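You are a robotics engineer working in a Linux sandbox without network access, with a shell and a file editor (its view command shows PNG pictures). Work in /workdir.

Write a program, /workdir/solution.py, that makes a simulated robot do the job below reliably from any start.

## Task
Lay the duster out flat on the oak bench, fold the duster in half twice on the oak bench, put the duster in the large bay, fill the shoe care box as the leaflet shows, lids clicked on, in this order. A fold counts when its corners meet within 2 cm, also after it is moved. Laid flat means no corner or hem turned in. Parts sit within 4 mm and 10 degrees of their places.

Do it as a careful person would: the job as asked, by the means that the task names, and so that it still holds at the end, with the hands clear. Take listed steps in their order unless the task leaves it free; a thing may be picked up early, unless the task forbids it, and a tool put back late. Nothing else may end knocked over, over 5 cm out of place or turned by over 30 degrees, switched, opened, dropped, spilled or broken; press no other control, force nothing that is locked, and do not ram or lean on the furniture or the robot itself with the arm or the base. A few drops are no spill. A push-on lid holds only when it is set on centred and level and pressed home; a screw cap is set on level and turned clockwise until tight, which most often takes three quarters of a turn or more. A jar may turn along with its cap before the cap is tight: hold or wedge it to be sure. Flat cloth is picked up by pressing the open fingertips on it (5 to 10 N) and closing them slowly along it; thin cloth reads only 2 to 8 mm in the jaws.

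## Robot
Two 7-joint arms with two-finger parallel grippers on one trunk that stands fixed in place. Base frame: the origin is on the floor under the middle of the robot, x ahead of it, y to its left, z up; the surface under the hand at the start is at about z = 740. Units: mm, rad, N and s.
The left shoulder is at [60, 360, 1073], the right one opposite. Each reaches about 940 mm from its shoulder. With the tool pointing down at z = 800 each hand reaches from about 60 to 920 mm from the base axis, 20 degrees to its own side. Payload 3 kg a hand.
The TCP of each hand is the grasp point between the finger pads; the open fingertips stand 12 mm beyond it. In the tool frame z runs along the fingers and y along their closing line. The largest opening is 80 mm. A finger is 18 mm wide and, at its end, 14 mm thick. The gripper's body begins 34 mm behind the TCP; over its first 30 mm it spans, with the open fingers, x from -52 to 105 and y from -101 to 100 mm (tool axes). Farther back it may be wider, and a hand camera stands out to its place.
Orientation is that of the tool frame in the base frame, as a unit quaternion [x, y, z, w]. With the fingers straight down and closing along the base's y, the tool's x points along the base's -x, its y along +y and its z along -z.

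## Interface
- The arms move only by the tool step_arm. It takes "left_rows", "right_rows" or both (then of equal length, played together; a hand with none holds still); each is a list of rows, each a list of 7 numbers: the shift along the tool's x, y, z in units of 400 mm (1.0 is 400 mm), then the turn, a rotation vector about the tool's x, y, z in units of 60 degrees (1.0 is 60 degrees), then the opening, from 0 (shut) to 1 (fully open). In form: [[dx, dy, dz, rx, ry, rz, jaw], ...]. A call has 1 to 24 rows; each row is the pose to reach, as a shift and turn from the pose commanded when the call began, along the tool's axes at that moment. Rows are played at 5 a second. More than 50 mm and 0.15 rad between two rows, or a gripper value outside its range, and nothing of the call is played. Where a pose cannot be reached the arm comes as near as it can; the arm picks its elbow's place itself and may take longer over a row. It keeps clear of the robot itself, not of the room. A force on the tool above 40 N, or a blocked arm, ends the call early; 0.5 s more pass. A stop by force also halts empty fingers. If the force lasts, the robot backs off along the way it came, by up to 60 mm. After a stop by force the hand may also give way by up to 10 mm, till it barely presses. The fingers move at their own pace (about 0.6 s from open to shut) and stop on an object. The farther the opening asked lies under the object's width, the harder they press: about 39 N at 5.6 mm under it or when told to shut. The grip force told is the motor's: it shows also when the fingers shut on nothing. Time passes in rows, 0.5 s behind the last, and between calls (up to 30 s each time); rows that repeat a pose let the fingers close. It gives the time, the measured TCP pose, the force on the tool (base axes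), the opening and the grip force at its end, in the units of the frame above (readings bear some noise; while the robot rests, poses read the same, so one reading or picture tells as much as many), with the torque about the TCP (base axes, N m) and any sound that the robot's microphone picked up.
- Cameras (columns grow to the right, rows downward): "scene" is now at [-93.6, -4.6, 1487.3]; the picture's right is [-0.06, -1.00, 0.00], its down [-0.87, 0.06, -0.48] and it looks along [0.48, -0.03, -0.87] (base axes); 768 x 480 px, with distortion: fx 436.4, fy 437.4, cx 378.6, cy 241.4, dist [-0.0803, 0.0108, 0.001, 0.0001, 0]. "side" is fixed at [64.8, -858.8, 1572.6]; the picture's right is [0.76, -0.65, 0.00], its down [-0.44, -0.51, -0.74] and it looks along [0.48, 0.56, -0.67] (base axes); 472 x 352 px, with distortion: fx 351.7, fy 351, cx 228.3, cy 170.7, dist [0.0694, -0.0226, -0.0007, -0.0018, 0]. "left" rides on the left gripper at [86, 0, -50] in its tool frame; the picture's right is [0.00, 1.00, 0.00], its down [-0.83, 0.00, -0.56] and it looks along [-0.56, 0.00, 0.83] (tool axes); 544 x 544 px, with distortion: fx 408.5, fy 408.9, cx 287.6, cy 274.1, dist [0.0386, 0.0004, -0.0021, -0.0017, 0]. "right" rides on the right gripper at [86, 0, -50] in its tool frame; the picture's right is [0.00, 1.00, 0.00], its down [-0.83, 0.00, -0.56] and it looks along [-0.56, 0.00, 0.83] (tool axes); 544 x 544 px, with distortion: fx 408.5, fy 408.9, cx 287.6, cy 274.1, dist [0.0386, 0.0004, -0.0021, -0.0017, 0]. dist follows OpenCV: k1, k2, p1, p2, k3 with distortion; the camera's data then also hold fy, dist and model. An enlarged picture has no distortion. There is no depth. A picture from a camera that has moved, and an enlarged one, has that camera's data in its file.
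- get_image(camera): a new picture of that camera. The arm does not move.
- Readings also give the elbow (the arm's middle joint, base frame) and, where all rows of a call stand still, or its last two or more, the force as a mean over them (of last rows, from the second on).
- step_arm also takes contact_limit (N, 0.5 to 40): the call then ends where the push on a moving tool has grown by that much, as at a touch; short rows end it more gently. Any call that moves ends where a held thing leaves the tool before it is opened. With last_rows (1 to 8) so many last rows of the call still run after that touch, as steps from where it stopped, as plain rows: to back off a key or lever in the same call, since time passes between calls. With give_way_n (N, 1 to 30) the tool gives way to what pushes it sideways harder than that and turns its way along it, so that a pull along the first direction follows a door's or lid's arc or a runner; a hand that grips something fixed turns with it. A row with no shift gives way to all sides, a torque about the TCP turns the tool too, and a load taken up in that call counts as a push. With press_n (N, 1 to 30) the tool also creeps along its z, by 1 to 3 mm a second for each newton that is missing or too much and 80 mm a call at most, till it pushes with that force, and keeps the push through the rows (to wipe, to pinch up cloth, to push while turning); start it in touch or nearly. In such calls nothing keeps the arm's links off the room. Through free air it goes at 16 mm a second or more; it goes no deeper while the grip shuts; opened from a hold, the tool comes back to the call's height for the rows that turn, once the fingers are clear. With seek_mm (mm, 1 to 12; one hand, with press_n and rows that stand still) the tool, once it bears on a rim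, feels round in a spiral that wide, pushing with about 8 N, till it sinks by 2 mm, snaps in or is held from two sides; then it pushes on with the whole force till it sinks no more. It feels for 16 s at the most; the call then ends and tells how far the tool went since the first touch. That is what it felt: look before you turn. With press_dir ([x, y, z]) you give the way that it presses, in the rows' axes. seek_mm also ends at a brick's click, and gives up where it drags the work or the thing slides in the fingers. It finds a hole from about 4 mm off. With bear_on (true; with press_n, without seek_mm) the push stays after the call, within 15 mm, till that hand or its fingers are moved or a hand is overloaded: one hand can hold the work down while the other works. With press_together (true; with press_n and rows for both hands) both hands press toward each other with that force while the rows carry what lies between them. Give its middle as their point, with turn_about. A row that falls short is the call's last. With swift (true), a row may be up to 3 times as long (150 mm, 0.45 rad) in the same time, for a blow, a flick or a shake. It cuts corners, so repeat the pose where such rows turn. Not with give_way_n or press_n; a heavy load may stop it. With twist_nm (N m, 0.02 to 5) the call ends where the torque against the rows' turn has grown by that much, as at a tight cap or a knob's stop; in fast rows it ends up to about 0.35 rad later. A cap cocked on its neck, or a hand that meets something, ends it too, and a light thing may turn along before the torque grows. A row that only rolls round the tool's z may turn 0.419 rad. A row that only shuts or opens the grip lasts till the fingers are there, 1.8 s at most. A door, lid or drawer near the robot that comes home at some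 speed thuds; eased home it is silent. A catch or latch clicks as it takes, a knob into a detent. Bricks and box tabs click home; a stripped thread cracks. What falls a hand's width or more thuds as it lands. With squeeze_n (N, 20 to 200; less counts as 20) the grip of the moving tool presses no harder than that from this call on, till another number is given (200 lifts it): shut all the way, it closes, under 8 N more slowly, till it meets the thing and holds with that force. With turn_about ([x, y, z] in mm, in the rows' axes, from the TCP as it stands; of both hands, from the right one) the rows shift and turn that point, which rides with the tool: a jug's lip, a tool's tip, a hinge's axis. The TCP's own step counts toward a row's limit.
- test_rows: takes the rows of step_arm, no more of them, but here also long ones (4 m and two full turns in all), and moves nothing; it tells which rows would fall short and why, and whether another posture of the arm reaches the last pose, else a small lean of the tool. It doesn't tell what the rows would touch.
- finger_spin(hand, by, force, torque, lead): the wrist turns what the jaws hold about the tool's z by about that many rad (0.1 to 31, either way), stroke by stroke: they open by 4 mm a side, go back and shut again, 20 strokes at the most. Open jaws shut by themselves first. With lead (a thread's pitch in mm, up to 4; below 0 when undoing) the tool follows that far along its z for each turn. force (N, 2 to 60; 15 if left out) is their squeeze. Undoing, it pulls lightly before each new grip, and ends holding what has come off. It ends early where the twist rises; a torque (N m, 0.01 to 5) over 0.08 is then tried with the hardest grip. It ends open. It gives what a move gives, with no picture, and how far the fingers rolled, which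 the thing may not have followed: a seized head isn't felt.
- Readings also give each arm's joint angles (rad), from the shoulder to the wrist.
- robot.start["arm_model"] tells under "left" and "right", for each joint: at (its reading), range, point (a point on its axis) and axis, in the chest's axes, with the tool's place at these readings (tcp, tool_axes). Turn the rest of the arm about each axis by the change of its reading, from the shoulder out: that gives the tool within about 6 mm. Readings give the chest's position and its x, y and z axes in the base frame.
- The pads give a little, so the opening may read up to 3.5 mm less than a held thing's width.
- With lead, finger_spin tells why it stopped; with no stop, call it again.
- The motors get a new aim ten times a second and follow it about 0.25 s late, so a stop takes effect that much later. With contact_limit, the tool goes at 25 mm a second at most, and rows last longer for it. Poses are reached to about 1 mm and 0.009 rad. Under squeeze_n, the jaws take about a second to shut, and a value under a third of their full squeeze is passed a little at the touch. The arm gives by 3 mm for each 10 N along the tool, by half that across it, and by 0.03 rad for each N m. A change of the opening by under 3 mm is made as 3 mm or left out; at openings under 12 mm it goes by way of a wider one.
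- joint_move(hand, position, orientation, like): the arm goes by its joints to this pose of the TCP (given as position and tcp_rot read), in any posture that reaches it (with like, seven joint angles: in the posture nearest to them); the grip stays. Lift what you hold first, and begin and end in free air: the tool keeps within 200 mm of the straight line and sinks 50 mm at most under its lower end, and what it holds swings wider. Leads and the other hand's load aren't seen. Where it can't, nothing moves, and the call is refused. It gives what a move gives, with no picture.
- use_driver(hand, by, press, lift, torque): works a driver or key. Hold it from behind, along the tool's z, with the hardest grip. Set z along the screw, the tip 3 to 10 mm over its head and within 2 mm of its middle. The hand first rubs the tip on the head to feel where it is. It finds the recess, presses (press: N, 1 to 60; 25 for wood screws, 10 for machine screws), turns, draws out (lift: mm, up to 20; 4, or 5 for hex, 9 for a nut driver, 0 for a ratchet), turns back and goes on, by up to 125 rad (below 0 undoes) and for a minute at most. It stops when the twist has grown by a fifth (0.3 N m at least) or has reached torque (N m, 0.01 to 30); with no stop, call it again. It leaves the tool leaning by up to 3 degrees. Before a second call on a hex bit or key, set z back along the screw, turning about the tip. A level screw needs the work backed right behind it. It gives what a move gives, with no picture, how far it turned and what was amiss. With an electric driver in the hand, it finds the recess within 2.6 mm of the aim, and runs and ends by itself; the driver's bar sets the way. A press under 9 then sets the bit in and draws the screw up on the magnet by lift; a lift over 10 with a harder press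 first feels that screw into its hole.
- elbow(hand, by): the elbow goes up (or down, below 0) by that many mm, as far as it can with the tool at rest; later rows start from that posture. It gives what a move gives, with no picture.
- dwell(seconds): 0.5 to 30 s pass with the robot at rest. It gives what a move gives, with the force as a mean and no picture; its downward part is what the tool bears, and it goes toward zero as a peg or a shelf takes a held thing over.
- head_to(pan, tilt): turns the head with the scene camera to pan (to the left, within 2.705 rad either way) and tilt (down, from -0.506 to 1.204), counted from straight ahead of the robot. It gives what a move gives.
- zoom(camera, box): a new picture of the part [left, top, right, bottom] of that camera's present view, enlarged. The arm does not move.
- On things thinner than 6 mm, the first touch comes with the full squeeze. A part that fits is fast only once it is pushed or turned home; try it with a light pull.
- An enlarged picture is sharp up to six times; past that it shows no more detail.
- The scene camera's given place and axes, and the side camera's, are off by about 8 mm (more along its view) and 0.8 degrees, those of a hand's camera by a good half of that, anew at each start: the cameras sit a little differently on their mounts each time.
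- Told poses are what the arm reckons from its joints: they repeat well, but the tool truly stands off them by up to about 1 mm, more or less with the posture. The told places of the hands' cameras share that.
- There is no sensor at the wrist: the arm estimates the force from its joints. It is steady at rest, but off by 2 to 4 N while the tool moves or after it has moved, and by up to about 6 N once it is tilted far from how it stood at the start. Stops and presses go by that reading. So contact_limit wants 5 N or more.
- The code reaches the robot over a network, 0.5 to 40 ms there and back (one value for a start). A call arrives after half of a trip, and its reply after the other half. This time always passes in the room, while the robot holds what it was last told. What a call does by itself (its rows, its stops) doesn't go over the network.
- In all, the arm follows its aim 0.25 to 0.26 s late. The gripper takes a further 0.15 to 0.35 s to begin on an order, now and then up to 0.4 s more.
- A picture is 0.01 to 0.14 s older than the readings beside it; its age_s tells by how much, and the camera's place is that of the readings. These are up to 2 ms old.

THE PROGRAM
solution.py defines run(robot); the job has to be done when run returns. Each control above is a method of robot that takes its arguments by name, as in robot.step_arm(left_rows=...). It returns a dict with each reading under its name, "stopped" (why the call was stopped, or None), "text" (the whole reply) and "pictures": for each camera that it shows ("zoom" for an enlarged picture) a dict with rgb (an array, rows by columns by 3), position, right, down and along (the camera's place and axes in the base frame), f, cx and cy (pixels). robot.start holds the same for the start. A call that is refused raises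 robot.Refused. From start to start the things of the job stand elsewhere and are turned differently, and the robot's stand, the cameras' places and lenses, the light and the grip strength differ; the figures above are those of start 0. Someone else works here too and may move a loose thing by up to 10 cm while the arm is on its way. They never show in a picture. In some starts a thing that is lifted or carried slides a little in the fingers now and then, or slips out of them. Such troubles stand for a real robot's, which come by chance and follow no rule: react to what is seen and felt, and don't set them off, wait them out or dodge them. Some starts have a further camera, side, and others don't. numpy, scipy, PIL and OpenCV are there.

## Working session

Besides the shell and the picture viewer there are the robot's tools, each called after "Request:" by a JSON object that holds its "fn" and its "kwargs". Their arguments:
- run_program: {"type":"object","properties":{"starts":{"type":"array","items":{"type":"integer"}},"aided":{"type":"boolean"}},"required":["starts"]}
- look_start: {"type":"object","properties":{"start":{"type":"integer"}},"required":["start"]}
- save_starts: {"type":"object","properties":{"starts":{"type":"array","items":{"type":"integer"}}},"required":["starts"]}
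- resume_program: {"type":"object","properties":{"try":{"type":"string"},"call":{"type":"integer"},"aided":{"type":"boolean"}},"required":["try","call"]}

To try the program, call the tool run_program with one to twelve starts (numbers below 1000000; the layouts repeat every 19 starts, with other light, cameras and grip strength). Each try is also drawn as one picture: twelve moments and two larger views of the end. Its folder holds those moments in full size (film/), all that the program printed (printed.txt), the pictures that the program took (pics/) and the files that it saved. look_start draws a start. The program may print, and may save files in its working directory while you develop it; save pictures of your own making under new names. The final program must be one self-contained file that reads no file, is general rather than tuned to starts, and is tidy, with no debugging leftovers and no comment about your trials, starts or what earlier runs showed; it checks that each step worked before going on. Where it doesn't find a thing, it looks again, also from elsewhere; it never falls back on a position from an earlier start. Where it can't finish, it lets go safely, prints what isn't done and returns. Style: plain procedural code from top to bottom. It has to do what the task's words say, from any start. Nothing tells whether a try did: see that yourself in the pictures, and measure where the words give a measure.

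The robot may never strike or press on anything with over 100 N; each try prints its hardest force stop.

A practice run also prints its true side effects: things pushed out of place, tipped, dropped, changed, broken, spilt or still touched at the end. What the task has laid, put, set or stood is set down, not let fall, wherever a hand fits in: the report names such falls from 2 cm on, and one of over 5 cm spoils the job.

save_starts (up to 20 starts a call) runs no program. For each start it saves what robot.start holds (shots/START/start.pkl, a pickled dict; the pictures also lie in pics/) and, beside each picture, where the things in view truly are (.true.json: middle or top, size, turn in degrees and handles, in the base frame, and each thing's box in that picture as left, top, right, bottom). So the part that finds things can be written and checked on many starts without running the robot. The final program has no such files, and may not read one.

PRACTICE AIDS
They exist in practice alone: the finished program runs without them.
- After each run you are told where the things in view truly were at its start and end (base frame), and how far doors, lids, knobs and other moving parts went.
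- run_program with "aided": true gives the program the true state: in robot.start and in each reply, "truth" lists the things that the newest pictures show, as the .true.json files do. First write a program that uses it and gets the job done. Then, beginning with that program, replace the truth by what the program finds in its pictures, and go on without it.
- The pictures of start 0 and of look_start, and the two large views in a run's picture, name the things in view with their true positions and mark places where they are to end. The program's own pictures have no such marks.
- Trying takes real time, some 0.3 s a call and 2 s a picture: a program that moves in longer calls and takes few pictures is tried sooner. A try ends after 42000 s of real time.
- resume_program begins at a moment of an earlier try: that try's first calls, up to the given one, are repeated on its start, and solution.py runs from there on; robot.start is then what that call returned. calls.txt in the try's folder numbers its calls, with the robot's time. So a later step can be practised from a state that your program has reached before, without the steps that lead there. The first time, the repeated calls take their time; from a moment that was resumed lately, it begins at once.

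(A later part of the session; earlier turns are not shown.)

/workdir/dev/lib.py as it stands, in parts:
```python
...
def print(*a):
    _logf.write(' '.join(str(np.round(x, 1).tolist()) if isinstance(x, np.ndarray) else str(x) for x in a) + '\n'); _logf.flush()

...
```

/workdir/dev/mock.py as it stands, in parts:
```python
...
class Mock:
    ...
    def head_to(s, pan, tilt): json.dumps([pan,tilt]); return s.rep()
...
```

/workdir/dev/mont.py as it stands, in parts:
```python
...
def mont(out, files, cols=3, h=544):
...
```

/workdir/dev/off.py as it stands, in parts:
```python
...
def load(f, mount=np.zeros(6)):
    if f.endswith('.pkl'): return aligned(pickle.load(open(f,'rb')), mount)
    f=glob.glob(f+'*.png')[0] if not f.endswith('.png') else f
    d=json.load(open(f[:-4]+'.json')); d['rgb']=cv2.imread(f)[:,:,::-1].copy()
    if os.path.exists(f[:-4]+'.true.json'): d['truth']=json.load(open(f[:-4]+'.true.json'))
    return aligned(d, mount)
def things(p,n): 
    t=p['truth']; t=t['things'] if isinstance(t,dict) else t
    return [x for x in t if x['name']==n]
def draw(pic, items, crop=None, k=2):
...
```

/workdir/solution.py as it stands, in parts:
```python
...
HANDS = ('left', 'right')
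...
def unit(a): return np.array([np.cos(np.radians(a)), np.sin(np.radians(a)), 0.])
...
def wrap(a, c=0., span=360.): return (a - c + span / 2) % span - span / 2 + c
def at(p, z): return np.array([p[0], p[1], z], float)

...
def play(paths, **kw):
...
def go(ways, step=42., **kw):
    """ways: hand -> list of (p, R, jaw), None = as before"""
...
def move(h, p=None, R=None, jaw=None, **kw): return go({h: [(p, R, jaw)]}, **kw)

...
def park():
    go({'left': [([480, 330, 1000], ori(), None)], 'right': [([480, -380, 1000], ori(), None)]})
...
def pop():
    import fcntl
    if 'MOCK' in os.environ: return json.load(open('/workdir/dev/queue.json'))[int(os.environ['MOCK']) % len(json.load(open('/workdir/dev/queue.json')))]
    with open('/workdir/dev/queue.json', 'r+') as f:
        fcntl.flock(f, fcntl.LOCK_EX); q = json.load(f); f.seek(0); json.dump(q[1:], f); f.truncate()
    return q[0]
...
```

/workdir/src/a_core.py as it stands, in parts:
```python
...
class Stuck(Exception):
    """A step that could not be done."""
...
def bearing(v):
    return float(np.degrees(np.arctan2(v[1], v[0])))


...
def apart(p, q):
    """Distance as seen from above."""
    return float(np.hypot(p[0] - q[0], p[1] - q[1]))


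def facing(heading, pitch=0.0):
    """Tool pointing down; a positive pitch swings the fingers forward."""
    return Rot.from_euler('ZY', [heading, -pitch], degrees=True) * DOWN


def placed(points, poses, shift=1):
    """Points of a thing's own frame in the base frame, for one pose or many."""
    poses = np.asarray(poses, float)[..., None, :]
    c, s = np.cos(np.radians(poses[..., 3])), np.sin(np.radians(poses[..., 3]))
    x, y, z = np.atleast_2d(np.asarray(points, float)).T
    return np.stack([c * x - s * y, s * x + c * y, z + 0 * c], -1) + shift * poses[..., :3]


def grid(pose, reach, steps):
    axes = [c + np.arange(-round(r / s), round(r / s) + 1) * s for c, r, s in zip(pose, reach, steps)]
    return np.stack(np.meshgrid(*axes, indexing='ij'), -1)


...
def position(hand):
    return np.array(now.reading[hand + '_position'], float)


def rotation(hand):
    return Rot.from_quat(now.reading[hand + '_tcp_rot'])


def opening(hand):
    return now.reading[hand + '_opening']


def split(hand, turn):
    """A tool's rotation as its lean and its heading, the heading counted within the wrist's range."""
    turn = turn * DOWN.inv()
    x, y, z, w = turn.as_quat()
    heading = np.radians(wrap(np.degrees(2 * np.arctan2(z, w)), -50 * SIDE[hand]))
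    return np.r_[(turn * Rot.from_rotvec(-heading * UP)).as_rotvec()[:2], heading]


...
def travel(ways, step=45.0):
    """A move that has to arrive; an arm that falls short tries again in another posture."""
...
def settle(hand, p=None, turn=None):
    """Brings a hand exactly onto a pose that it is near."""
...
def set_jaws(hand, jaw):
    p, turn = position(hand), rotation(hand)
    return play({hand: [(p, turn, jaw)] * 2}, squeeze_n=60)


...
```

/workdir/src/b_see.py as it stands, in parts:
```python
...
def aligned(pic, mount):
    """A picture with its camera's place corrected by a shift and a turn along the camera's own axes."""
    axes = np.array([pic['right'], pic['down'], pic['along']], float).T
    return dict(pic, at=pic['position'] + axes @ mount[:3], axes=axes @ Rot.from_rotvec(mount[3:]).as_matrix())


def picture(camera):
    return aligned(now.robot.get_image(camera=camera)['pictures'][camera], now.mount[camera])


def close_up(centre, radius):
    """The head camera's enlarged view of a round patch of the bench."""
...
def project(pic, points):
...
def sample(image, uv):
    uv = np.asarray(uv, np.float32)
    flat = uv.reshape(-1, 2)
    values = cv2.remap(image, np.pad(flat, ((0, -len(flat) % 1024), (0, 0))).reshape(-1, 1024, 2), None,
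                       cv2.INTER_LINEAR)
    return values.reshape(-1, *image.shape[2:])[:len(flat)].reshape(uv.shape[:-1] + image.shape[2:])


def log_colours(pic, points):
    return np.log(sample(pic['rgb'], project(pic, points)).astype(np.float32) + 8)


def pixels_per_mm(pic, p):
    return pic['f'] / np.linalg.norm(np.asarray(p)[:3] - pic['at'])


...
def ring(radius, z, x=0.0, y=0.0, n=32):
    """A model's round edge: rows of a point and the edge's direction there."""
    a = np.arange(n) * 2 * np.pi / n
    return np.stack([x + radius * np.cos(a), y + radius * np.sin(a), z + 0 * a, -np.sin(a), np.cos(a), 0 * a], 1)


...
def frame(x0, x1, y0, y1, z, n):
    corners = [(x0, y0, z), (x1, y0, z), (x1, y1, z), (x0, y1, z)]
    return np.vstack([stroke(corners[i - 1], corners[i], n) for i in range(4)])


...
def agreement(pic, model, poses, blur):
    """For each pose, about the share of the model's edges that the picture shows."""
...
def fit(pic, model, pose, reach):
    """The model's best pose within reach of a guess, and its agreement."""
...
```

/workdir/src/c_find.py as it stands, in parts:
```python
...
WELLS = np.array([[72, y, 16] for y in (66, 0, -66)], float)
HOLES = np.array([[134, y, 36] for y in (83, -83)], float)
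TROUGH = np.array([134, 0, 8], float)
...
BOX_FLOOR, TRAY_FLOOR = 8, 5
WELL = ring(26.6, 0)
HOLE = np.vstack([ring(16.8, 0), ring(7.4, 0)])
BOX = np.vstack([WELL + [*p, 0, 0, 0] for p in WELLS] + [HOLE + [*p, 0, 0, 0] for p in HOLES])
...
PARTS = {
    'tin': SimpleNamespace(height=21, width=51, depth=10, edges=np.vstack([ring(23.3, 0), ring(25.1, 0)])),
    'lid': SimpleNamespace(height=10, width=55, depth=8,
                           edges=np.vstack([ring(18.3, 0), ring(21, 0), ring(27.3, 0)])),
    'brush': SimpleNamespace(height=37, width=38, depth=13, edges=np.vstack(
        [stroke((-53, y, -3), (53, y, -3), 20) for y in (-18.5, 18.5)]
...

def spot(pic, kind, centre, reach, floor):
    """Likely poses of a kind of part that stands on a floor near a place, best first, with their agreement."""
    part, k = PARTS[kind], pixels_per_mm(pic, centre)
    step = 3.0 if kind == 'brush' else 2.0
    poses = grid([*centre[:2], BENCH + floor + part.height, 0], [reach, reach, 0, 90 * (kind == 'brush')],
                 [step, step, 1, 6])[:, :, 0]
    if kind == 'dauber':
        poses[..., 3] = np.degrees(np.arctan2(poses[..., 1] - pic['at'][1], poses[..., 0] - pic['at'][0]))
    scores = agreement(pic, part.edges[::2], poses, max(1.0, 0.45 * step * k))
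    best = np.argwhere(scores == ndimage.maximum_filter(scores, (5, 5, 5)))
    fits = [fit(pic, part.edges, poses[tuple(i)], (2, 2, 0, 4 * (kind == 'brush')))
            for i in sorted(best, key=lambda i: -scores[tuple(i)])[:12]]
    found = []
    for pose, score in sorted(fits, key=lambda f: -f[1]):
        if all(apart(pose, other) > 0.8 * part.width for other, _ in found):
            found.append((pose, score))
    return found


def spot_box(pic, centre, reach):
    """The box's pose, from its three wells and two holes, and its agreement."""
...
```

```bash
cd /workdir && cat > tmp/t5.py <<'E'
exec(open('/workdir/dev/off.py').read())
def rel(c,b): d=c-b; return '%5.2f %5.2f %5.2f'%(d[...,1],d[0]-d[1],d[1]-d[2])
for k in (1,2,6,9,11,12,15,18):
    D=f'runs/019_start{k}/my_'; h=load(D+'call0.pkl'); T=np.array(things(h,'polish tray')[0]['centre'],float)
    for n in ('ztray','call2'):
        p=load(D+n+'.pkl'); b=np.median(log_colours(p,grid([T[0]-40,T[1]-175,740,0],[100,25,0,0],[4,4,1,1])[...,:3].reshape(-1,3)),0)
        out=f'{k:2} {n} bench {rel(b,0*b)} |'
        f=spot(p,'lid',T,150,5)[:3]; off=np.mean([q[:2] for q,s in f],0)-np.mean([x['centre'][:2] for x in things(h,'polish lid')],0)
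        for kind in ('tin','lid'):
            f=sorted(spot(p,kind,T,150,5)[:3],key=lambda f:f[0][1])
            for q,s in f:
                c=np.median(log_colours(p,placed(np.vstack([ring(6,0),ring(13,0)])[:,:3],q)),0); out+=rel(c,b)+'|'
        q=things(h,'shining brush')[0]; q=[*(q['centre'][:2]+off),782,q['yaw']]
        c=log_colours(p,placed(grid([0,0,0],[48,10,0],[4,5,1]).reshape(-1,3),q)); out+=' br '+rel(np.median(c,0),b)
        c=log_colours(p,placed([[90,-60,745]],[*(T[:2]+off),0,0]))[0]; out+=' tray '+rel(c,b)
        print(out)
E
python3 tmp/t5.py
```

```text
 1 ztray bench  5.12  0.14  0.23 |-0.11  0.07 -0.08|-0.30 -0.08 -0.20|-0.41  0.19 -0.07|-0.14  0.08 -0.08|-0.57 -0.11 -0.22| 0.34 -0.13 -0.16| br -0.41 -0.09 -0.09 tray -2.03 -0.05 -0.18
 1 call2 bench  5.00  0.10  0.19 |-1.09 -0.16 -0.21| 0.32 -0.12 -0.12|-0.81  0.38  0.17|-0.55  0.24  0.02|-0.75 -0.15 -0.24| 0.33 -0.12 -0.13| br -0.41  0.14 -0.01 tray -0.40  0.13  0.05
 2 ztray bench  4.99  0.24  0.23 |-0.62 -0.14 -0.24| 0.39 -0.14 -0.12|-0.46  0.21 -0.03|-0.42  0.19 -0.02|-0.80 -0.13 -0.24| 0.39 -0.13 -0.12| br -0.24  0.05 -0.09 tray -0.19  0.04 -0.10
 2 call2 bench  5.10  0.09  0.15 |-1.04 -0.16 -0.23| 0.38 -0.13 -0.11|-0.72  0.37  0.16|-0.50  0.25  0.01|-0.70 -0.15 -0.24| 0.39 -0.12 -0.12| br -0.30  0.12 -0.04 tray -0.27 -0.04 -0.04
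 6 ztray bench  5.06  0.17  0.26 |-0.60 -0.15 -0.27| 0.39 -0.15 -0.18|-0.46  0.19 -0.08|-0.44  0.21 -0.03|-0.79 -0.15 -0.27| 0.40 -0.15 -0.18| br -0.30  0.10 -0.08 tray -0.29  0.07 -0.11
 6 call2 bench  5.05  0.19  0.23 |-1.04 -0.17 -0.26| 0.42 -0.14 -0.12|-0.69  0.37  0.16|-0.50  0.24 -0.01|-0.72 -0.16 -0.26| 0.44 -0.14 -0.13| br -0.32  0.14 -0.01 tray -0.30  0.13  0.02
 9 ztray bench  5.06  0.16  0.23 |-0.64 -0.15 -0.25| 0.38 -0.13 -0.16|-0.43  0.20 -0.03|-0.48  0.21 -0.01|-0.81 -0.16 -0.25| 0.38 -0.13 -0.16| br -0.30  0.09 -0.10 tray -0.24  0.05 -0.11
 9 call2 bench  5.03  0.17  0.24 |-1.08 -0.17 -0.26| 0.36 -0.13 -0.16|-0.71  0.35  0.12|-0.51  0.22 -0.03|-0.66 -0.16 -0.26| 0.39 -0.14 -0.16| br -0.32  0.11 -0.07 tray -0.28  0.12 -0.03
11 ztray bench  5.03  0.20  0.29 |-0.59 -0.14 -0.25| 0.44 -0.17 -0.20|-0.41  0.16 -0.10|-0.34  0.16 -0.06|-0.74 -0.16 -0.26| 0.44 -0.17 -0.20| br -0.29  0.07 -0.09 tray -0.27  0.04 -0.12
11 call2 bench  5.00  0.14  0.23 |-1.00 -0.14 -0.23| 0.46 -0.12 -0.12|-0.63  0.37  0.18|-0.47  0.23  0.00|-0.69 -0.14 -0.22| 0.45 -0.13 -0.13| br -0.38  0.14  0.01 tray -0.41  0.13  0.01
12 ztray bench  5.29  0.09  0.16 |-0.29 -0.09 -0.18| 0.28 -0.09 -0.14|-0.39  0.19 -0.06|-0.04  0.03 -0.09|-0.49 -0.09 -0.18| 0.28 -0.09 -0.13| br -0.17  0.06 -0.08 tray -0.19  0.06 -0.08
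12 call2 bench  5.20  0.17  0.22 |-1.09 -0.13 -0.24| 0.34 -0.14 -0.12|-0.66  0.38  0.15|-0.49  0.25  0.02|-0.69 -0.14 -0.25| 0.35 -0.15 -0.12| br -0.29  0.11 -0.02 tray  0.05 -0.22 -0.08
15 ztray bench  5.12  0.14  0.23 |-0.66 -0.14 -0.26| 0.38 -0.14 -0.17|-0.47  0.21 -0.05|-0.49  0.23 -0.02|-0.84 -0.13 -0.27| 0.36 -0.14 -0.16| br -0.90 -0.05 -0.23 tray -1.98 -0.02 -0.23
15 call2 bench  5.09  0.11  0.17 |-1.07 -0.15 -0.20| 0.37 -0.12 -0.09|-0.70  0.36  0.17|-0.52  0.24  0.03|-0.69 -0.15 -0.20| 0.39 -0.12 -0.10| br -0.42  0.15  0.02 tray -0.12 -0.22 -0.03
18 ztray bench  5.18  0.09  0.17 |-0.58 -0.15 -0.26| 0.34 -0.11 -0.14|-0.45  0.22 -0.05|-0.48  0.23 -0.01|-0.78 -0.15 -0.25| 0.33 -0.10 -0.14| br -0.34  0.11 -0.06 tray -0.34  0.09 -0.07
18 call2 bench  5.15  0.11  0.16 |-1.05 -0.15 -0.24| 0.32 -0.09 -0.09|-0.67  0.36  0.15|-0.49  0.23 -0.00|-0.64 -0.15 -0.23| 0.32 -0.09 -0.10| br -0.39  0.15 -0.01 tray -0.04 -0.22 -0.05
```

```bash
cd /workdir && python3 - <<'E'
s=open('src/b_see.py').read()
s=s.replace('''def log_colours(pic, points):
    return np.log(sample(pic['rgb'], project(pic, points)).astype(np.float32) + 8)
''','''def tones(rgb):
    """Brightness, redness and yellowness on a log scale."""
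    red, green, blue = np.moveaxis(np.log(rgb.astype(np.float32) + 8), -1, 0)
    return np.stack([green, red - green, green - blue], -1)


def tones_at(pic, points):
    """The tones at points in the room, counted from those of the oak in the same picture."""
    if 'oak' not in pic:
        t = tones(pic['rgb'][::3, ::3]).reshape(-1, 3)
        oak = ((t > [4.2, 0.02, 0.08]) & (t < [5.5, 0.36, 0.42])).all(1)
        pic['oak'] = np.median(t[oak] if oak.any() else t, axis=0)
    return tones(sample(pic['rgb'], project(pic, points))) - pic['oak']


def plane(x0, x1, y0, y1, z, step):
    """Points of a level plane, in rows of equal x."""
    return np.stack(np.meshgrid(np.arange(x0, x1, step), np.arange(y0, y1, step), [z], indexing='ij'), -1)[:, :, 0]


def in_view(pic, points, margin=0):
    uv = project(pic, points)
    return ((uv >= margin) & (uv < np.array(pic['rgb'].shape[1::-1]) - 1 - margin)).all(-1)
''')
open('src/b_see.py','w').write(s)
s=open('src/c_find.py').read()
s=s.replace('''    best = np.argwhere(scores ==''','''    if kind == 'brush':
        _, red, _ = np.moveaxis(tones_at(pic, placed(plane(-48, 49, -10, 11, 0, 16).reshape(-1, 3), poses)), -1, 0)
        scores *= ((red > 0.01) & (red < 0.22)).mean(-1) ** 2
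    best = np.argwhere(scores ==''')
s=s.replace("for i in sorted(best, key=lambda i: -scores[tuple(i)])[:12]]","for i in sorted(best, key=lambda i: -scores[tuple(i)])[:12] if scores[tuple(i)] >= 0.6 * scores.max()]")
s+='''

def shade(pic, pose, radius):
    """The tones of a round patch of a thing's top."""
    return np.median(tones_at(pic, placed(np.vstack([ring(radius, 0), ring(radius / 2, 0)])[:, :3], pose)), axis=0)


def colour_names(shades):
    """Names for two or three things of one kind, of which one is black, one cream and the third brown."""
    order = list(range(len(shades)))
    names = {order.pop(int(np.argmax([s[1] for s in shades]))): 'brown'} if len(shades) == 3 else {}
    names.update(zip(sorted(order, key=lambda i: shades[i][0]), ('black', 'cream')))
    return [names[i] for i in range(len(shades))]


def largest_patch(mask):
    labels, count = ndimage.label(mask)
    return labels == 1 + np.bincount(labels.ravel(), minlength=count + 2)[1:].argmax()


def find_tray():
    """Points along the rim of the green tray."""
    points = plane(300, 950, -50, 750, BENCH + 10, 2)
    bright, red, yellow = np.moveaxis(ndimage.median_filter(tones_at(now.view, points), (3, 3, 1)), -1, 0)
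    green = largest_patch(ndimage.binary_opening((red < -0.15) & (yellow - red > 0.08) & (bright > -1.2)))
    if green.sum() < 4000:
        raise Stuck('the tray is not in sight')
    (x, y), (a, b), yaw = cv2.minAreaRect(points[green][:, :2].astype(np.float32))
    note('tray', x, y, a, b, yaw)
    return placed(frame(2 - a / 2, a / 2 - 2, 2 - b / 2, b / 2 - 2, 12, 50)[:, :3], [x, y, BENCH, yaw])


def solve_mount(pics, marks, seen, loose):
    """The camera's mount, and the marks' places (trusted to 'loose' mm), that best explain where they were seen."""
    def misses(x):
        moved = marks + x[6:].reshape(-1, 3)
        cameras = [aligned(pic, x[:6]) for pic in pics]
        errors = [(project(cameras[i], moved[j]) - uv) / pixels_per_mm(cameras[i], moved[j]) for i, j, uv in seen]
        return np.r_[np.ravel(errors) / 0.2, x[:3] / 8, x[3:6] / 0.015, (moved - marks).ravel() / np.tile([loose, loose, 0.3], len(marks))]

    scale = np.r_[1, 1, 1, 0.003, 0.003, 0.003, np.ones(marks.size)]
    result = least_squares(misses, np.zeros(6 + marks.size), loss='soft_l1', x_scale=scale)
    note('mount', result.x[:3], np.degrees(result.x[3:6]) * 10, len(seen), 'err', 20 * np.abs(result.fun[:2 * len(seen)]).mean())
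    return result.x[:6], marks + result.x[6:].reshape(-1, 3)


def sightings(pics, marks, models, reach):
    """(picture, mark, pixel) for each round mark that a picture shows near where it is expected."""
    seen = []
    for i, pic in enumerate(pics):
        for j, (mark, model) in enumerate(zip(marks, models)):
            if in_view(pic, model[:, :3] + mark).mean() > 0.8:
                pose, score = fit(pic, model, np.r_[mark, 0], (reach, reach, 0, 0))
                if score > 0.5:
                    seen.append((i, j, project(pic, pose[:3])))
    return seen


def calibrate(hand, pics, marks, models):
    """Sets a hand camera's mount from its views of round marks, and gives the marks' true places."""
    shifts = grid([0, 0, 0, 0], [50, 50, 0, 0], [2, 2, 1, 1]).reshape(-1, 4)
    whole = np.vstack([model[::2] + [*mark, 0, 0, 0] for mark, model in zip(marks, models)])
    marks = marks + shifts[agreement(pics[0], whole, shifts, 2.0).argmax(), :3]
    for reach in (16, 2):
        seen = sightings([aligned(pic, now.mount[hand]) for pic in pics], marks, models, reach)
        if len({i for i, _, _ in seen}) < 3 or len(seen) < 10:
            raise Stuck('the %s camera does not show enough to be calibrated' % hand)
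        now.mount[hand], marks = solve_mount(pics, marks, seen, 10)
    return marks


def find_parts(pic, kind, count, centre):
    found = spot(pic, kind, centre, 190, TRAY_FLOOR)
    note('spot', kind, [int(100 * s) for _, s in found[:count + 1]])
    if len(found) < count or found[count - 1][1] < 0.35:
        raise Stuck('not every %s is in sight' % kind)
    return [pose for pose, _ in found[:count]]


def survey():
    """Calibrates the three cameras on the tins, the lids and the box, and notes where everything stands."""
    park(*HANDS)
    now.reading = now.robot.head_to(pan=0.0, tilt=0.9)
    now.view = picture('scene')
    centre = find_tray().mean(0)
    views = [close_up(centre, 200), close_up([600, -370], 300)]
    rounds = find_parts(views[0], 'tin', 3, centre) + find_parts(views[0], 'lid', 3, centre)
    box, score = spot_box(views[1], [650, -370, BENCH], 260)
    note('box', box, score)
    if score < 0.35:
        raise Stuck('the box is not in sight')
    marks = {'left': np.array(rounds)[:, :3], 'right': placed(np.vstack([WELLS, HOLES]), box)}
    models = {'left': [PARTS['tin'].edges] * 3 + [PARTS['lid'].edges] * 3, 'right': [WELL] * 3 + [HOLE] * 2}
    rough = np.vstack([marks[hand] for hand in HANDS])

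    # Turning each hand about its own upright axis, at two heights, shows where that axis lies in its pictures.
    pics = {hand: [] for hand in HANDS}
    for height, heading in ((270, 0), (270, -75), (145, -75), (145, 0), (145, 75), (270, 75)):
        over = {'left': marks['left'].mean(0), 'right': marks['right'][1]}
        travel({hand: [(at(over[hand], BENCH + height), facing(heading), 80)] for hand in HANDS})
        for hand in HANDS:
            pics[hand].append(picture(hand))
    for hand in HANDS:
        marks[hand] = calibrate(hand, pics[hand], marks[hand], models[hand])
    park(*HANDS)
    seen = [(int(j >= 6), j, project(views[int(j >= 6)], mark)) for j, mark in enumerate(rough)]
    seen[6:] = [(1, 6 + j, uv) for _, j, uv in sightings(views[1:], rough[6:], models['right'], 2)]
    now.mount['scene'], _ = solve_mount(views, np.vstack([marks[hand] for hand in HANDS]), seen, 0.7)

    now.view = picture('scene')
    now.tray = find_tray()
    shades = {hand: [] for hand in HANDS}
    for hand in HANDS:
        for j, mark in enumerate(marks[hand]):
            looks = [aligned(pic, now.mount[hand]) for pic in pics[hand][:2] + pics[hand][-1:]]
            shades[hand].append(min((shade(pic, np.r_[mark, 0], 14) for pic in looks if in_view(pic, mark, 30)),
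                                    key=lambda s: s[0]))
    yaw = bearing(marks['right'][3] - marks['right'][4]) - 90
    now.box = np.r_[at(marks['right'].mean(0) - placed(np.vstack([WELLS, HOLES]), [0, 0, 0, yaw]).mean(0), BENCH), yaw]
    now.wells = dict(zip(colour_names(shades['right'][:3]), WELLS))
    now.holes = dict(zip(colour_names(shades['right'][3:]), HOLES))
    now.parts = {}
    for kind, some in (('tin', slice(0, 3)), ('lid', slice(3, 6))):
        for colour, mark in zip(colour_names(shades['left'][some]), marks['left'][some]):
            now.parts[kind, colour] = np.r_[mark, 0]
    view = close_up(now.tray.mean(0), 200)
    now.parts['brush', 'brown'] = find_parts(view, 'brush', 1, now.tray.mean(0))[0]
    daubers = find_parts(view, 'dauber', 2, now.tray.mean(0))
    for colour, pose in zip(colour_names([shade(view, pose, 9) for pose in daubers]), daubers):
        now.parts['dauber', colour] = pose
    note('found', now.box, list(now.wells), list(now.holes), {k: v.round(1).tolist() for k, v in now.parts.items()})
'''
open('src/c_find.py','w').write(s)
E
cat > src/e_parts.py <<'E'


# ---------------------------------------------------------------- the parts

def obstacles(but):
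    """Points on the tops of the tray's rim and of all parts but one."""
    points = [now.tray]
    for (kind, colour), pose in now.parts.items():
        if (kind, colour) != but:
            rim = frame(-60, 60, -19, 19, 0, 20) if kind == 'brush' else ring(PARTS[kind].width / 2 + 0.5, 0)
            points.append(placed(rim[:, :3], pose))
    return np.vstack(points)


def clearance(p, heading, jaw, points):
    """How far an upright gripper stays from points on the tops of things."""
    x, y, z = placed(points - p, [0, 0, 0, -heading]).T
    blocks = ((-9, 9, jaw / 2, jaw / 2 + 14, -12), (-11, 11, jaw / 2, jaw / 2 + 22, 10), (-105, 52, 0, 101, 34))
    return min(np.max([x0 - x, x - x1, y0 - abs(y), abs(y) - y1, z0 - z], axis=0).min() for x0, x1, y0, y1, z0 in blocks)


def measure(hand, kind, pose, reach, rise=0):
    """A part's pose in a new picture of a hand's camera, or None if it is not near the guess."""
    pic = picture(hand)
    pose = np.array(pose, float)
    if kind == 'dauber':
        pose[3] = bearing(pose[:3] - pic['at'])
    found, score = fit(pic, PARTS[kind].edges, pose, (reach, reach, rise, 6 * (kind == 'brush')))
    note('measure', hand, kind, found, 'moved', found - pose, score, truth(kind, found))
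    return found if score > 0.3 else None


def grip_point(kind, pose, shift=0.0):
    return pose[:3] + shift * unit(pose[3]) + (12 - PARTS[kind].depth) * UP


def pick(hand, name, heading=None, pitch=0.0):
    kind = name[0]
    part, pose, shift = PARTS[kind], now.parts[name], 0.0
    jaw = part.width + (12 if kind != 'dauber' else 16)
    if heading is None:
        points = obstacles(name)
        if kind == 'brush':
            options = [(wrap(pose[3] + h, 0), s) for h in (0, 180) for s in (0, -10, 10, -20, 20)]
        else:
            options = [(h, 0) for h in range(-75, 76, 5)]
        heading, shift = max(options, key=lambda o: min(clearance(grip_point(kind, pose, o[1]), o[0], jaw, points), 9)
                             - 0.01 * abs(o[0]) - 0.03 * abs(o[1]))
        note('heading', heading, shift, clearance(grip_point(kind, pose, shift), heading, jaw, points))
    turn = facing(heading, pitch)
    hover = grip_point(kind, pose, shift) + 85 * UP
    travel({hand: [(at(position(hand), max(position(hand)[2], hover[2])), None, None), (hover, turn, jaw)]})
    pose = measure(hand, kind, pose, 10)
    if kind == 'brush':
        turn = facing(wrap(pose[3], heading, 180))
    p = grip_point(kind, pose, shift)
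    move(hand, p + 25 * UP, turn)
    move(hand, p)
    settle(hand)
    set_jaws(hand, 0)
    note('gripped', hand, opening(hand), position(hand) - p, now.reading[hand + '_contact_force'])
    now.parts[name] = pose
    return pose[:3] - position(hand)


def fetch(name, relay):
    """The left hand brings a part from the tray to where the right hand reaches it."""
    kind = name[0]
    part = PARTS[kind]
    offset = pick('left', name)
    start, turn = position('left'), rotation('left')
    lift = {'tin': 30, 'lid': 25, 'brush': 25, 'dauber': 40}[kind] + 40
    top = at(relay, BENCH + part.height)
    go({'left': [(start + lift * UP, None, None), (at(top - offset, start[2] + lift), None, None), (top - offset + 12 * UP, None, None)]})
    note('carried', opening('left'))
    settle('left')
    move('left', top - offset - 0.3 * UP, step=5)
    set_jaws('left', part.width + 16)
    now.parts[name] = np.r_[top, now.parts[name][3]]
    travel({'left': [(position('left') + 60 * UP, None, None), ([480, 330, BENCH + 170], facing(0), None)]})


def look_at_box():
    pic = picture('right')
    box, score = fit(pic, BOX, now.box, (3, 3, 0, 1.5))
    note('box', box, box - now.box, score)
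    now.box = box
    return pic


def stow(name):
    kind, colour = name
    part = PARTS[kind]
    pitch = 35.0 if kind == 'dauber' else 0.0
    heading = {'brush': wrap(now.parts[name][3], 90, 180), 'dauber': 30}.get(kind, now.box[3] + 36)
    offset = rotation('right').inv().apply(0 * UP)
    offset = pick('right', name, heading, pitch)
    offset = rotation('right').inv().apply(offset)
    measure('right', kind, now.parts[name], 3, 3)
    if kind == 'brush':
        heading = now.box[3] + 90
    turn = facing(heading, pitch)
    local = {'tin': now.wells.get(colour), 'lid': now.wells.get(colour), 'brush': TROUGH, 'dauber': now.holes.get(colour)}[kind]
    height = {'tin': 29, 'lid': 31, 'brush': 45, 'dauber': 98}[kind]
    top = at(placed(local, now.box)[0], BENCH + height)
    p = top - turn.apply(offset)
    over = at(p, BENCH + 36 + 12 + part.height - turn.apply(offset)[2]) + 25 * UP
    go({'right': [(at(position('right'), over[2]), None, None), (over, turn, None)]})
    held = np.r_[position('right') + rotation('right').apply(offset), heading]
    measure('right', kind, held, 3, 3)
    sink = {'tin': 8, 'lid': 8, 'brush': 14, 'dauber': 28}[kind]
    move('right', p + (sink + 5) * UP)
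    settle('right')
    move('right', p - 1.0 * UP, step=3, contact_limit=7)
    note('lowered', position('right') - p, now.reading['right_contact_force'])
    if position('right')[2] - p[2] > 3.5 and kind != 'lid':
        play({'right': [(position('right'), rotation('right'), 0)] * 3}, press_n=9, seek_mm=4,
             press_dir=rotation('right').inv().apply(-UP).tolist())
        note('sought', position('right') - p, now.reading['right_contact_force'])
        move('right', at(position('right'), p[2] - 1), step=3, contact_limit=7)
        note('lowered', position('right') - p, now.reading['right_contact_force'])
    if kind == 'lid':
        play({'right': [(position('right'), rotation('right'), 0)] * 6}, press_n=30)
        note('pressed', position('right') - p, now.reading['right_contact_force'])
    set_jaws('right', part.width + (5 if kind in ('tin', 'lid') else 10))
    move('right', position('right') + 30 * UP)
    travel({'right': [(at(placed([80, 0, 0], now.box)[0], BENCH + 150 + 40 * (kind == 'dauber')), facing(now.box[3] + 20), 80)]})
    look_at_box()
    now.parts[name] = np.r_[top, heading]
    measure('right', kind, now.parts[name], 4, 5)
E
cat > dev/hook.py <<'E'


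import os, re, sys, time, json, pickle, traceback
_log = open('log.txt', 'w')
_t0 = time.time()
NAME = {'tin': 'polish tin', 'lid': 'polish lid', 'brush': 'shining brush', 'dauber': 'polish dauber'}
def _fmt(x):
    if isinstance(x, np.ndarray): x = x.tolist()
    if isinstance(x, (float, np.floating)): return ('%.2f' if abs(x) < 1 else '%.1f') % x
    if isinstance(x, (list, tuple)): return '[' + ','.join(_fmt(v) for v in x) + ']'
    return str(x)
def note(*a):
    _log.write('%d|%.0f ' % (_dev.calls, _dev.time) + ' '.join(_fmt(x) for x in a) + '\n'); _log.flush()
_dev = SimpleNamespace(calls=0, time=0, truth=[], pics=0)
def startno():
    m = re.search(r'start(\d+)', os.getcwd())
    return int(m.group(1)) if m else int(os.environ.get('MOCK', 0))
def true_things(name): return [x for x in _dev.truth if x['name'] == NAME.get(name, name)]
def truth(kind, near):
    t = true_things(kind)
    if not t: return ''
    t = min(t, key=lambda x: apart(x['centre'], near))
    return 'true-est ' + _fmt([t['centre'][0] - near[0], t['centre'][1] - near[1], t['foot_top_z'][1] - near[2]]) + ' tilt %s' % t['tilt']
class _Wrap:
    def __init__(s, robot): s._r = robot; s.start = robot.start; s.Refused = robot.Refused
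    def __getattr__(s, name):
        def call(**kw):
            r = getattr(s._r, name)(**kw); _dev.calls += 1; _dev.time = r.get('time', _dev.time)
            if r.get('pictures'):
                _dev.pics += 1
                t = r.get('truth'); _dev.truth = (t['things'] if isinstance(t, dict) else t) or []
            elif name != 'test_rows':
                extra = [l for l in r['text'].split('\n') if l and not l.startswith(('left_', 'right_', 'time', 'chest', 'head', 'left joints', 'right joints', 'stops so far')) and 'as much as was asked' not in l]
                if extra: note('  TEXT', ' / '.join(e[:230] for e in extra))
            return r
        return call
def _save():
    pickle.dump({k: v for k, v in vars(now).items() if k not in ('robot', 'view')}, open('state_%03d.pkl' % _dev.calls, 'wb'))
def _begin(robot):
    now.robot, now.reading = robot, robot.start
    now.aim = {hand: (position(hand), rotation(hand), 80) for hand in HANDS}
    now.mount = {camera: np.zeros(6) for camera in ('left', 'right', 'scene')}
_run = globals().get('run')
def print(*a): note('PRINT', *a)
def run(robot):
    try: (globals().get('main') or _run)(_Wrap(robot))
    except Exception:
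        note(traceback.format_exc())
    note('END real', time.time() - _t0)
E
cat > dev/x1.py <<'E'
def main(robot):
    t = robot.start['truth']; t = t['things'] if isinstance(t, dict) else t
    Bx = [x for x in t if x['name'] == 'oak bench'][0]['top'][0]
    _begin(robot); survey(); _save()
    relay = [Bx - 352, 0]
    for name in [('tin', 'cream'), ('tin', 'brown'), ('lid', 'cream'), ('lid', 'brown'), ('brush', 'brown'), ('dauber', 'cream'), ('dauber', 'black')]:
        note('=====', name); fetch(name, relay); stow(name); _save()
E
cat > dev/build.sh <<'E'
#!/bin/bash
# usage: dev/build.sh [extra experiment file]
cd /workdir; cat src/[a-z]_*.py dev/hook.py $@ > solution.py; python3 -m py_compile solution.py && echo built
E
chmod +x dev/build.sh; dev/build.sh dev/x1.py
cat > tmp/t6.py <<'E'
exec(open('/workdir/dev/off.py').read())
def note(*a): print('   ',*[np.round(x,1) if not isinstance(x,str) else x for x in a])
for k in (1,2,6,9,11,12,15,18):
    D=f'runs/019_start{k}/my_'; now.view=load(D+'scene.pkl'); print(k,things(load(D+'call0.pkl'),'polish tray')[0]['centre']); c=find_tray().mean(0)
    try: find_parts(load(D+'ztray.pkl'),'brush',1,c)
    except Stuck as e: print(e)
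E
python3 tmp/t6.py
```

```text
built
1 [664.0, 190.0, 756.0]
    tray 666.0 213.0 242.0 300.0 90.0
    spot brush [58 55]
2 [660.0, 368.0, 756.0]
    tray 628.5 353.5 236.5 285.1 89.0
    spot brush [51 50]
6 [573.0, 345.0, 756.0]
    tray 573.7 369.2 307.7 246.4 1.6
    spot brush [55 50]
9 [642.0, 404.0, 756.0]
    tray 649.5 408.8 245.5 300.4 87.2
    spot brush [57 51]
11 [574.0, 250.0, 756.0]
    tray 575.4 249.9 301.9 239.9 3.3
    spot brush [54 46]
12 [563.0, 189.0, 756.0]
    tray 561.1 202.2 241.4 301.8 86.5
    spot brush [54 51]
15 [718.0, 355.0, 756.0]
    tray 679.9 350.1 239.2 292.9 82.1
    spot brush [52 39]
18 [627.0, 416.0, 756.0]
    tray 631.8 422.8 249.0 308.3 80.8
    spot brush [59 47]
```

```bash
cd /workdir && ls src
cat > tmp/t7.py <<'E'
exec(open('/workdir/dev/off.py').read())
ims=[]
for k in (6,9,12,18):
    D=f'runs/019_start{k}/my_'; now.view=load(D+'scene.pkl'); c=find_tray().mean(0); p=load(D+'ztray.pkl')
    f=spot(p,'brush',c,190,5)[:3]; print(k,[(q.round().tolist(),round(s,2)) for q,s in f],things(load(D+'call0.pkl'),'shining brush')[0]['centre'])
    ims.append(draw(p,[(PARTS['brush'].edges,q) for q,s in f],crop=60))
mont('tmp/m.png',ims,4,380)
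E
python3 tmp/t7.py
```

```text
a_core.py
b_see.py
c_find.py
e_parts.py
6 [([637.0, 331.0, 782.0, 90.0], 0.56), ([506.0, 526.0, 782.0, -95.0], 0.51), ([625.0, 534.0, 782.0, 89.0], 0.49)] [632.0, 305.0, 763.0]
9 [([710.0, 365.0, 782.0, 86.0], 0.57), ([683.0, 567.0, 782.0, 86.0], 0.51), ([733.0, 481.0, 782.0, 86.0], 0.49)] [698.0, 361.0, 763.0]
12 [([502.0, 367.0, 782.0, -94.0], 0.55), ([565.0, 367.0, 782.0, 87.0], 0.51), ([619.0, 364.0, 782.0, -94.0], 0.44)] [618.0, 145.0, 763.0]
18 [([686.0, 372.0, 782.0, 79.0], 0.59), ([677.0, 576.0, 782.0, 87.0], 0.47), ([701.0, 529.0, 782.0, -11.0], 0.47)] [678.0, 367.0, 763.0]
```

View /workdir/tmp/m.png

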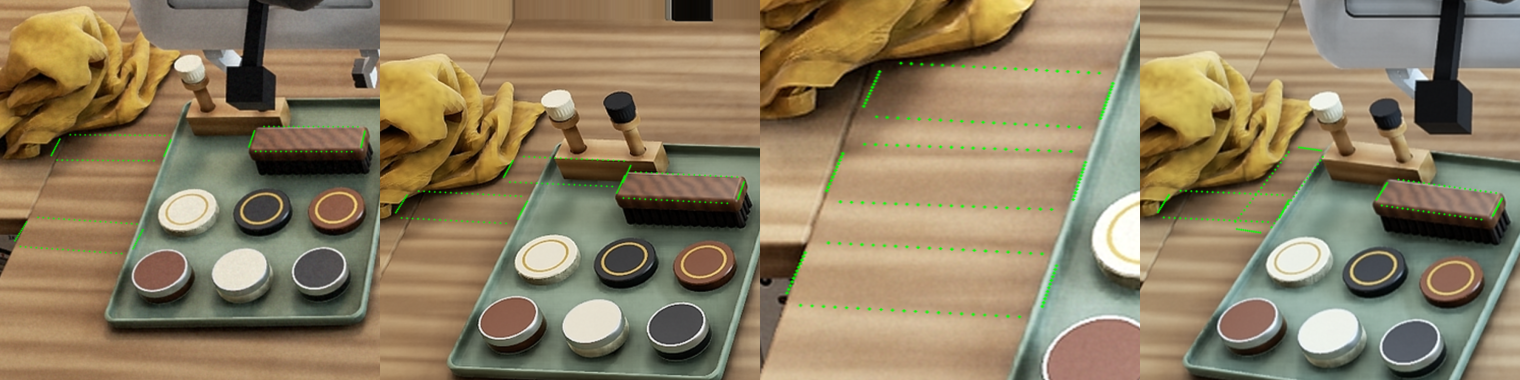

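```bash
cd /workdir && python3 - <<'E'
s=open('src/c_find.py').read()
old=s[s.index("        _, red, _ = np.moveaxis(tones_at(pic, placed(plane(-48"):s.index("    best = np.argwhere(scores ==")]
s=s.replace(old,"        scores *= brush_likeness(pic, poses)\n")
s=s.replace('''def spot(pic, kind''','''def brush_likeness(pic, poses):
    """How much the picture shows a wooden back over black bristles at each pose."""
    back = tones_at(pic, placed(plane(-48, 49, -8, 9, 0, 16).reshape(-1, 3), poses))
    sides = frame(-50, 50, -13, 13, -29, 5)
    points = placed(sides[:, :3], poses)
    shown = np.maximum((placed(np.cross(sides[:, 3:], UP), poses, 0) * (pic['at'] - points)).sum(-1), 0) ** 2
    black = (shown * (tones_at(pic, points)[..., 0] < -1.2)).sum(-1) / (shown.sum(-1) + 1e-6)
    return black * ((back[..., 0] > -0.9) & (back[..., 1] > -0.08)).mean(-1)


def spot(pic, kind''')
open('src/c_find.py','w').write(s)
E
python3 tmp/t7.py; dev/build.sh dev/x1.py
```

```text
6 [([637.0, 331.0, 782.0, 90.0], 0.56)] [632.0, 305.0, 763.0]
9 [([710.0, 365.0, 782.0, 86.0], 0.57)] [698.0, 361.0, 763.0]
12 [([617.0, 155.0, 782.0, 87.0], 0.58)] [618.0, 145.0, 763.0]
18 [([686.0, 372.0, 782.0, 79.0], 0.59)] [678.0, 367.0, 763.0]
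built
```

Request:
{"fn": "run_program", "kwargs": {"starts": [2,9], "aided": true}}

```text
start 2: the program ran to its end; ended at 344 s after 276 calls; force stops 1, the hardest at 40 N; side effects: none; picture: runs/020_start2/film.png
truly, at the start (base frame, mm): duster middle [539.0, 62.0, 758.0], its own corners [[604.0, -27.0, 757.0], [549.0, 26.0, 741.0], [464.0, 79.0, 741.0], [502.0, -36.0, 746.0]], 27% lying open; oak bench top [745.0, 38.0, 740.0], turned -90.0 degrees; large bay top [617.0, -260.0, 748.0], turned -98.0 degrees; shoe care box middle [679.0, -268.0, 758.0], turned -98.0 degrees; polish tin middle [560.0, 293.0, 755.0], turned -90.0 degrees; polish tin middle [560.0, 443.0, 755.0], turned -90.0 degrees; polish tin middle [560.0, 368.0, 755.0], turned -90.0 degrees; polish dauber middle [775.0, 388.0, 790.0], turned -90.0 degrees; polish dauber middle [775.0, 448.0, 790.0], turned -90.0 degrees; shining brush middle [718.0, 328.0, 763.0], turned -90.0 degrees; polish lid middle [645.0, 368.0, 750.0], turned -90.0 degrees; polish lid middle [645.0, 293.0, 750.0], turned -90.0 degrees; polish lid middle [645.0, 443.0, 750.0], turned -90.0 degrees; shoe care leaflet middle [875.0, 38.0, 873.0], turned -90.0 degrees
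truly, at the end (base frame, mm): duster middle [539.0, 62.0, 758.0], its own corners [[604.0, -27.0, 757.0], [549.0, 26.0, 741.0], [464.0, 79.0, 741.0], [502.0, -36.0, 746.0]], 27% lying open; oak bench top [745.0, 38.0, 740.0], turned -90.0 degrees; large bay top [618.0, -259.0, 748.0], turned -97.0 degrees; shoe care box middle [680.0, -267.0, 758.0], turned -97.0 degrees; polish tin middle [560.0, 293.0, 755.0], turned -90.0 degrees; polish tin middle [751.0, -276.0, 759.0], turned -92.0 degrees; polish tin middle [744.0, -341.0, 759.0], turned -91.0 degrees; polish dauber middle [824.0, -202.0, 793.0], turned -89.0 degrees; polish dauber middle [802.0, -366.0, 793.0], turned -90.0 degrees; shining brush middle [813.0, -284.0, 766.0], turned -98.0 degrees; polish lid middle [645.0, 368.0, 750.0], turned -90.0 degrees; polish lid middle [751.0, -276.0, 767.0], turned -94.0 degrees; polish lid middle [744.0, -341.0, 767.0], turned -91.0 degrees; polish tray middle [660.0, 368.0, 756.0], turned -90.0 degrees; shoe care leaflet middle [876.0, 38.0, 873.0], turned -90.0 degrees

start 9: the program ran to its end; ended at 91 s after 79 calls; force stops 0; side effects: none; picture: runs/020_start9/film.png
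truly, at the start (base frame, mm): duster middle [489.0, 62.0, 758.0], its own corners [[554.0, -27.0, 757.0], [499.0, 26.0, 741.0], [414.0, 79.0, 741.0], [452.0, -36.0, 746.0]], 27% lying open; oak bench top [695.0, 38.0, 740.0], turned -90.0 degrees; large bay top [555.0, -264.0, 748.0], turned -121.0 degrees; shoe care box middle [609.0, -296.0, 758.0], turned -121.0 degrees; polish tin middle [538.0, 334.0, 755.0], turned -93.0 degrees; polish tin middle [546.0, 484.0, 755.0], turned -93.0 degrees; polish tin middle [542.0, 409.0, 755.0], turned -93.0 degrees; polish dauber middle [758.0, 418.0, 790.0], turned -93.0 degrees; polish dauber middle [761.0, 478.0, 790.0], turned -93.0 degrees; shining brush middle [698.0, 361.0, 763.0], turned -93.0 degrees; polish lid middle [627.0, 405.0, 750.0], turned -93.0 degrees; polish lid middle [623.0, 330.0, 750.0], turned -93.0 degrees; polish lid middle [631.0, 480.0, 750.0], turned -93.0 degrees; polish tray middle [642.0, 404.0, 756.0], turned -93.0 degrees; shoe care leaflet middle [835.0, 43.0, 873.0], turned -90.0 degrees
truly, at the end (base frame, mm): duster middle [489.0, 62.0, 758.0], its own corners [[554.0, -27.0, 757.0], [499.0, 26.0, 741.0], [414.0, 79.0, 741.0], [452.0, -36.0, 746.0]], 27% lying open; oak bench top [695.0, 38.0, 740.0], turned -90.0 degrees; large bay top [555.0, -264.0, 748.0], turned -121.0 degrees; shoe care box middle [609.0, -296.0, 758.0], turned -121.0 degrees; polish tin middle [538.0, 334.0, 755.0], turned -93.0 degrees; polish tin middle [555.0, 418.0, 755.0], turned -91.0 degrees; polish tin middle [637.0, -391.0, 759.0], turned -93.0 degrees; polish dauber middle [758.0, 418.0, 790.0], turned -93.0 degrees; polish dauber middle [761.0, 478.0, 790.0], turned -93.0 degrees; shining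 brush middle [698.0, 361.0, 763.0], turned -93.0 degrees; polish lid middle [627.0, 405.0, 750.0], turned -93.0 degrees; polish lid middle [623.0, 330.0, 750.0], turned -93.0 degrees; polish lid middle [631.0, 480.0, 750.0], turned -93.0 degrees; polish tray middle [642.0, 404.0, 756.0], turned -93.0 degrees
```

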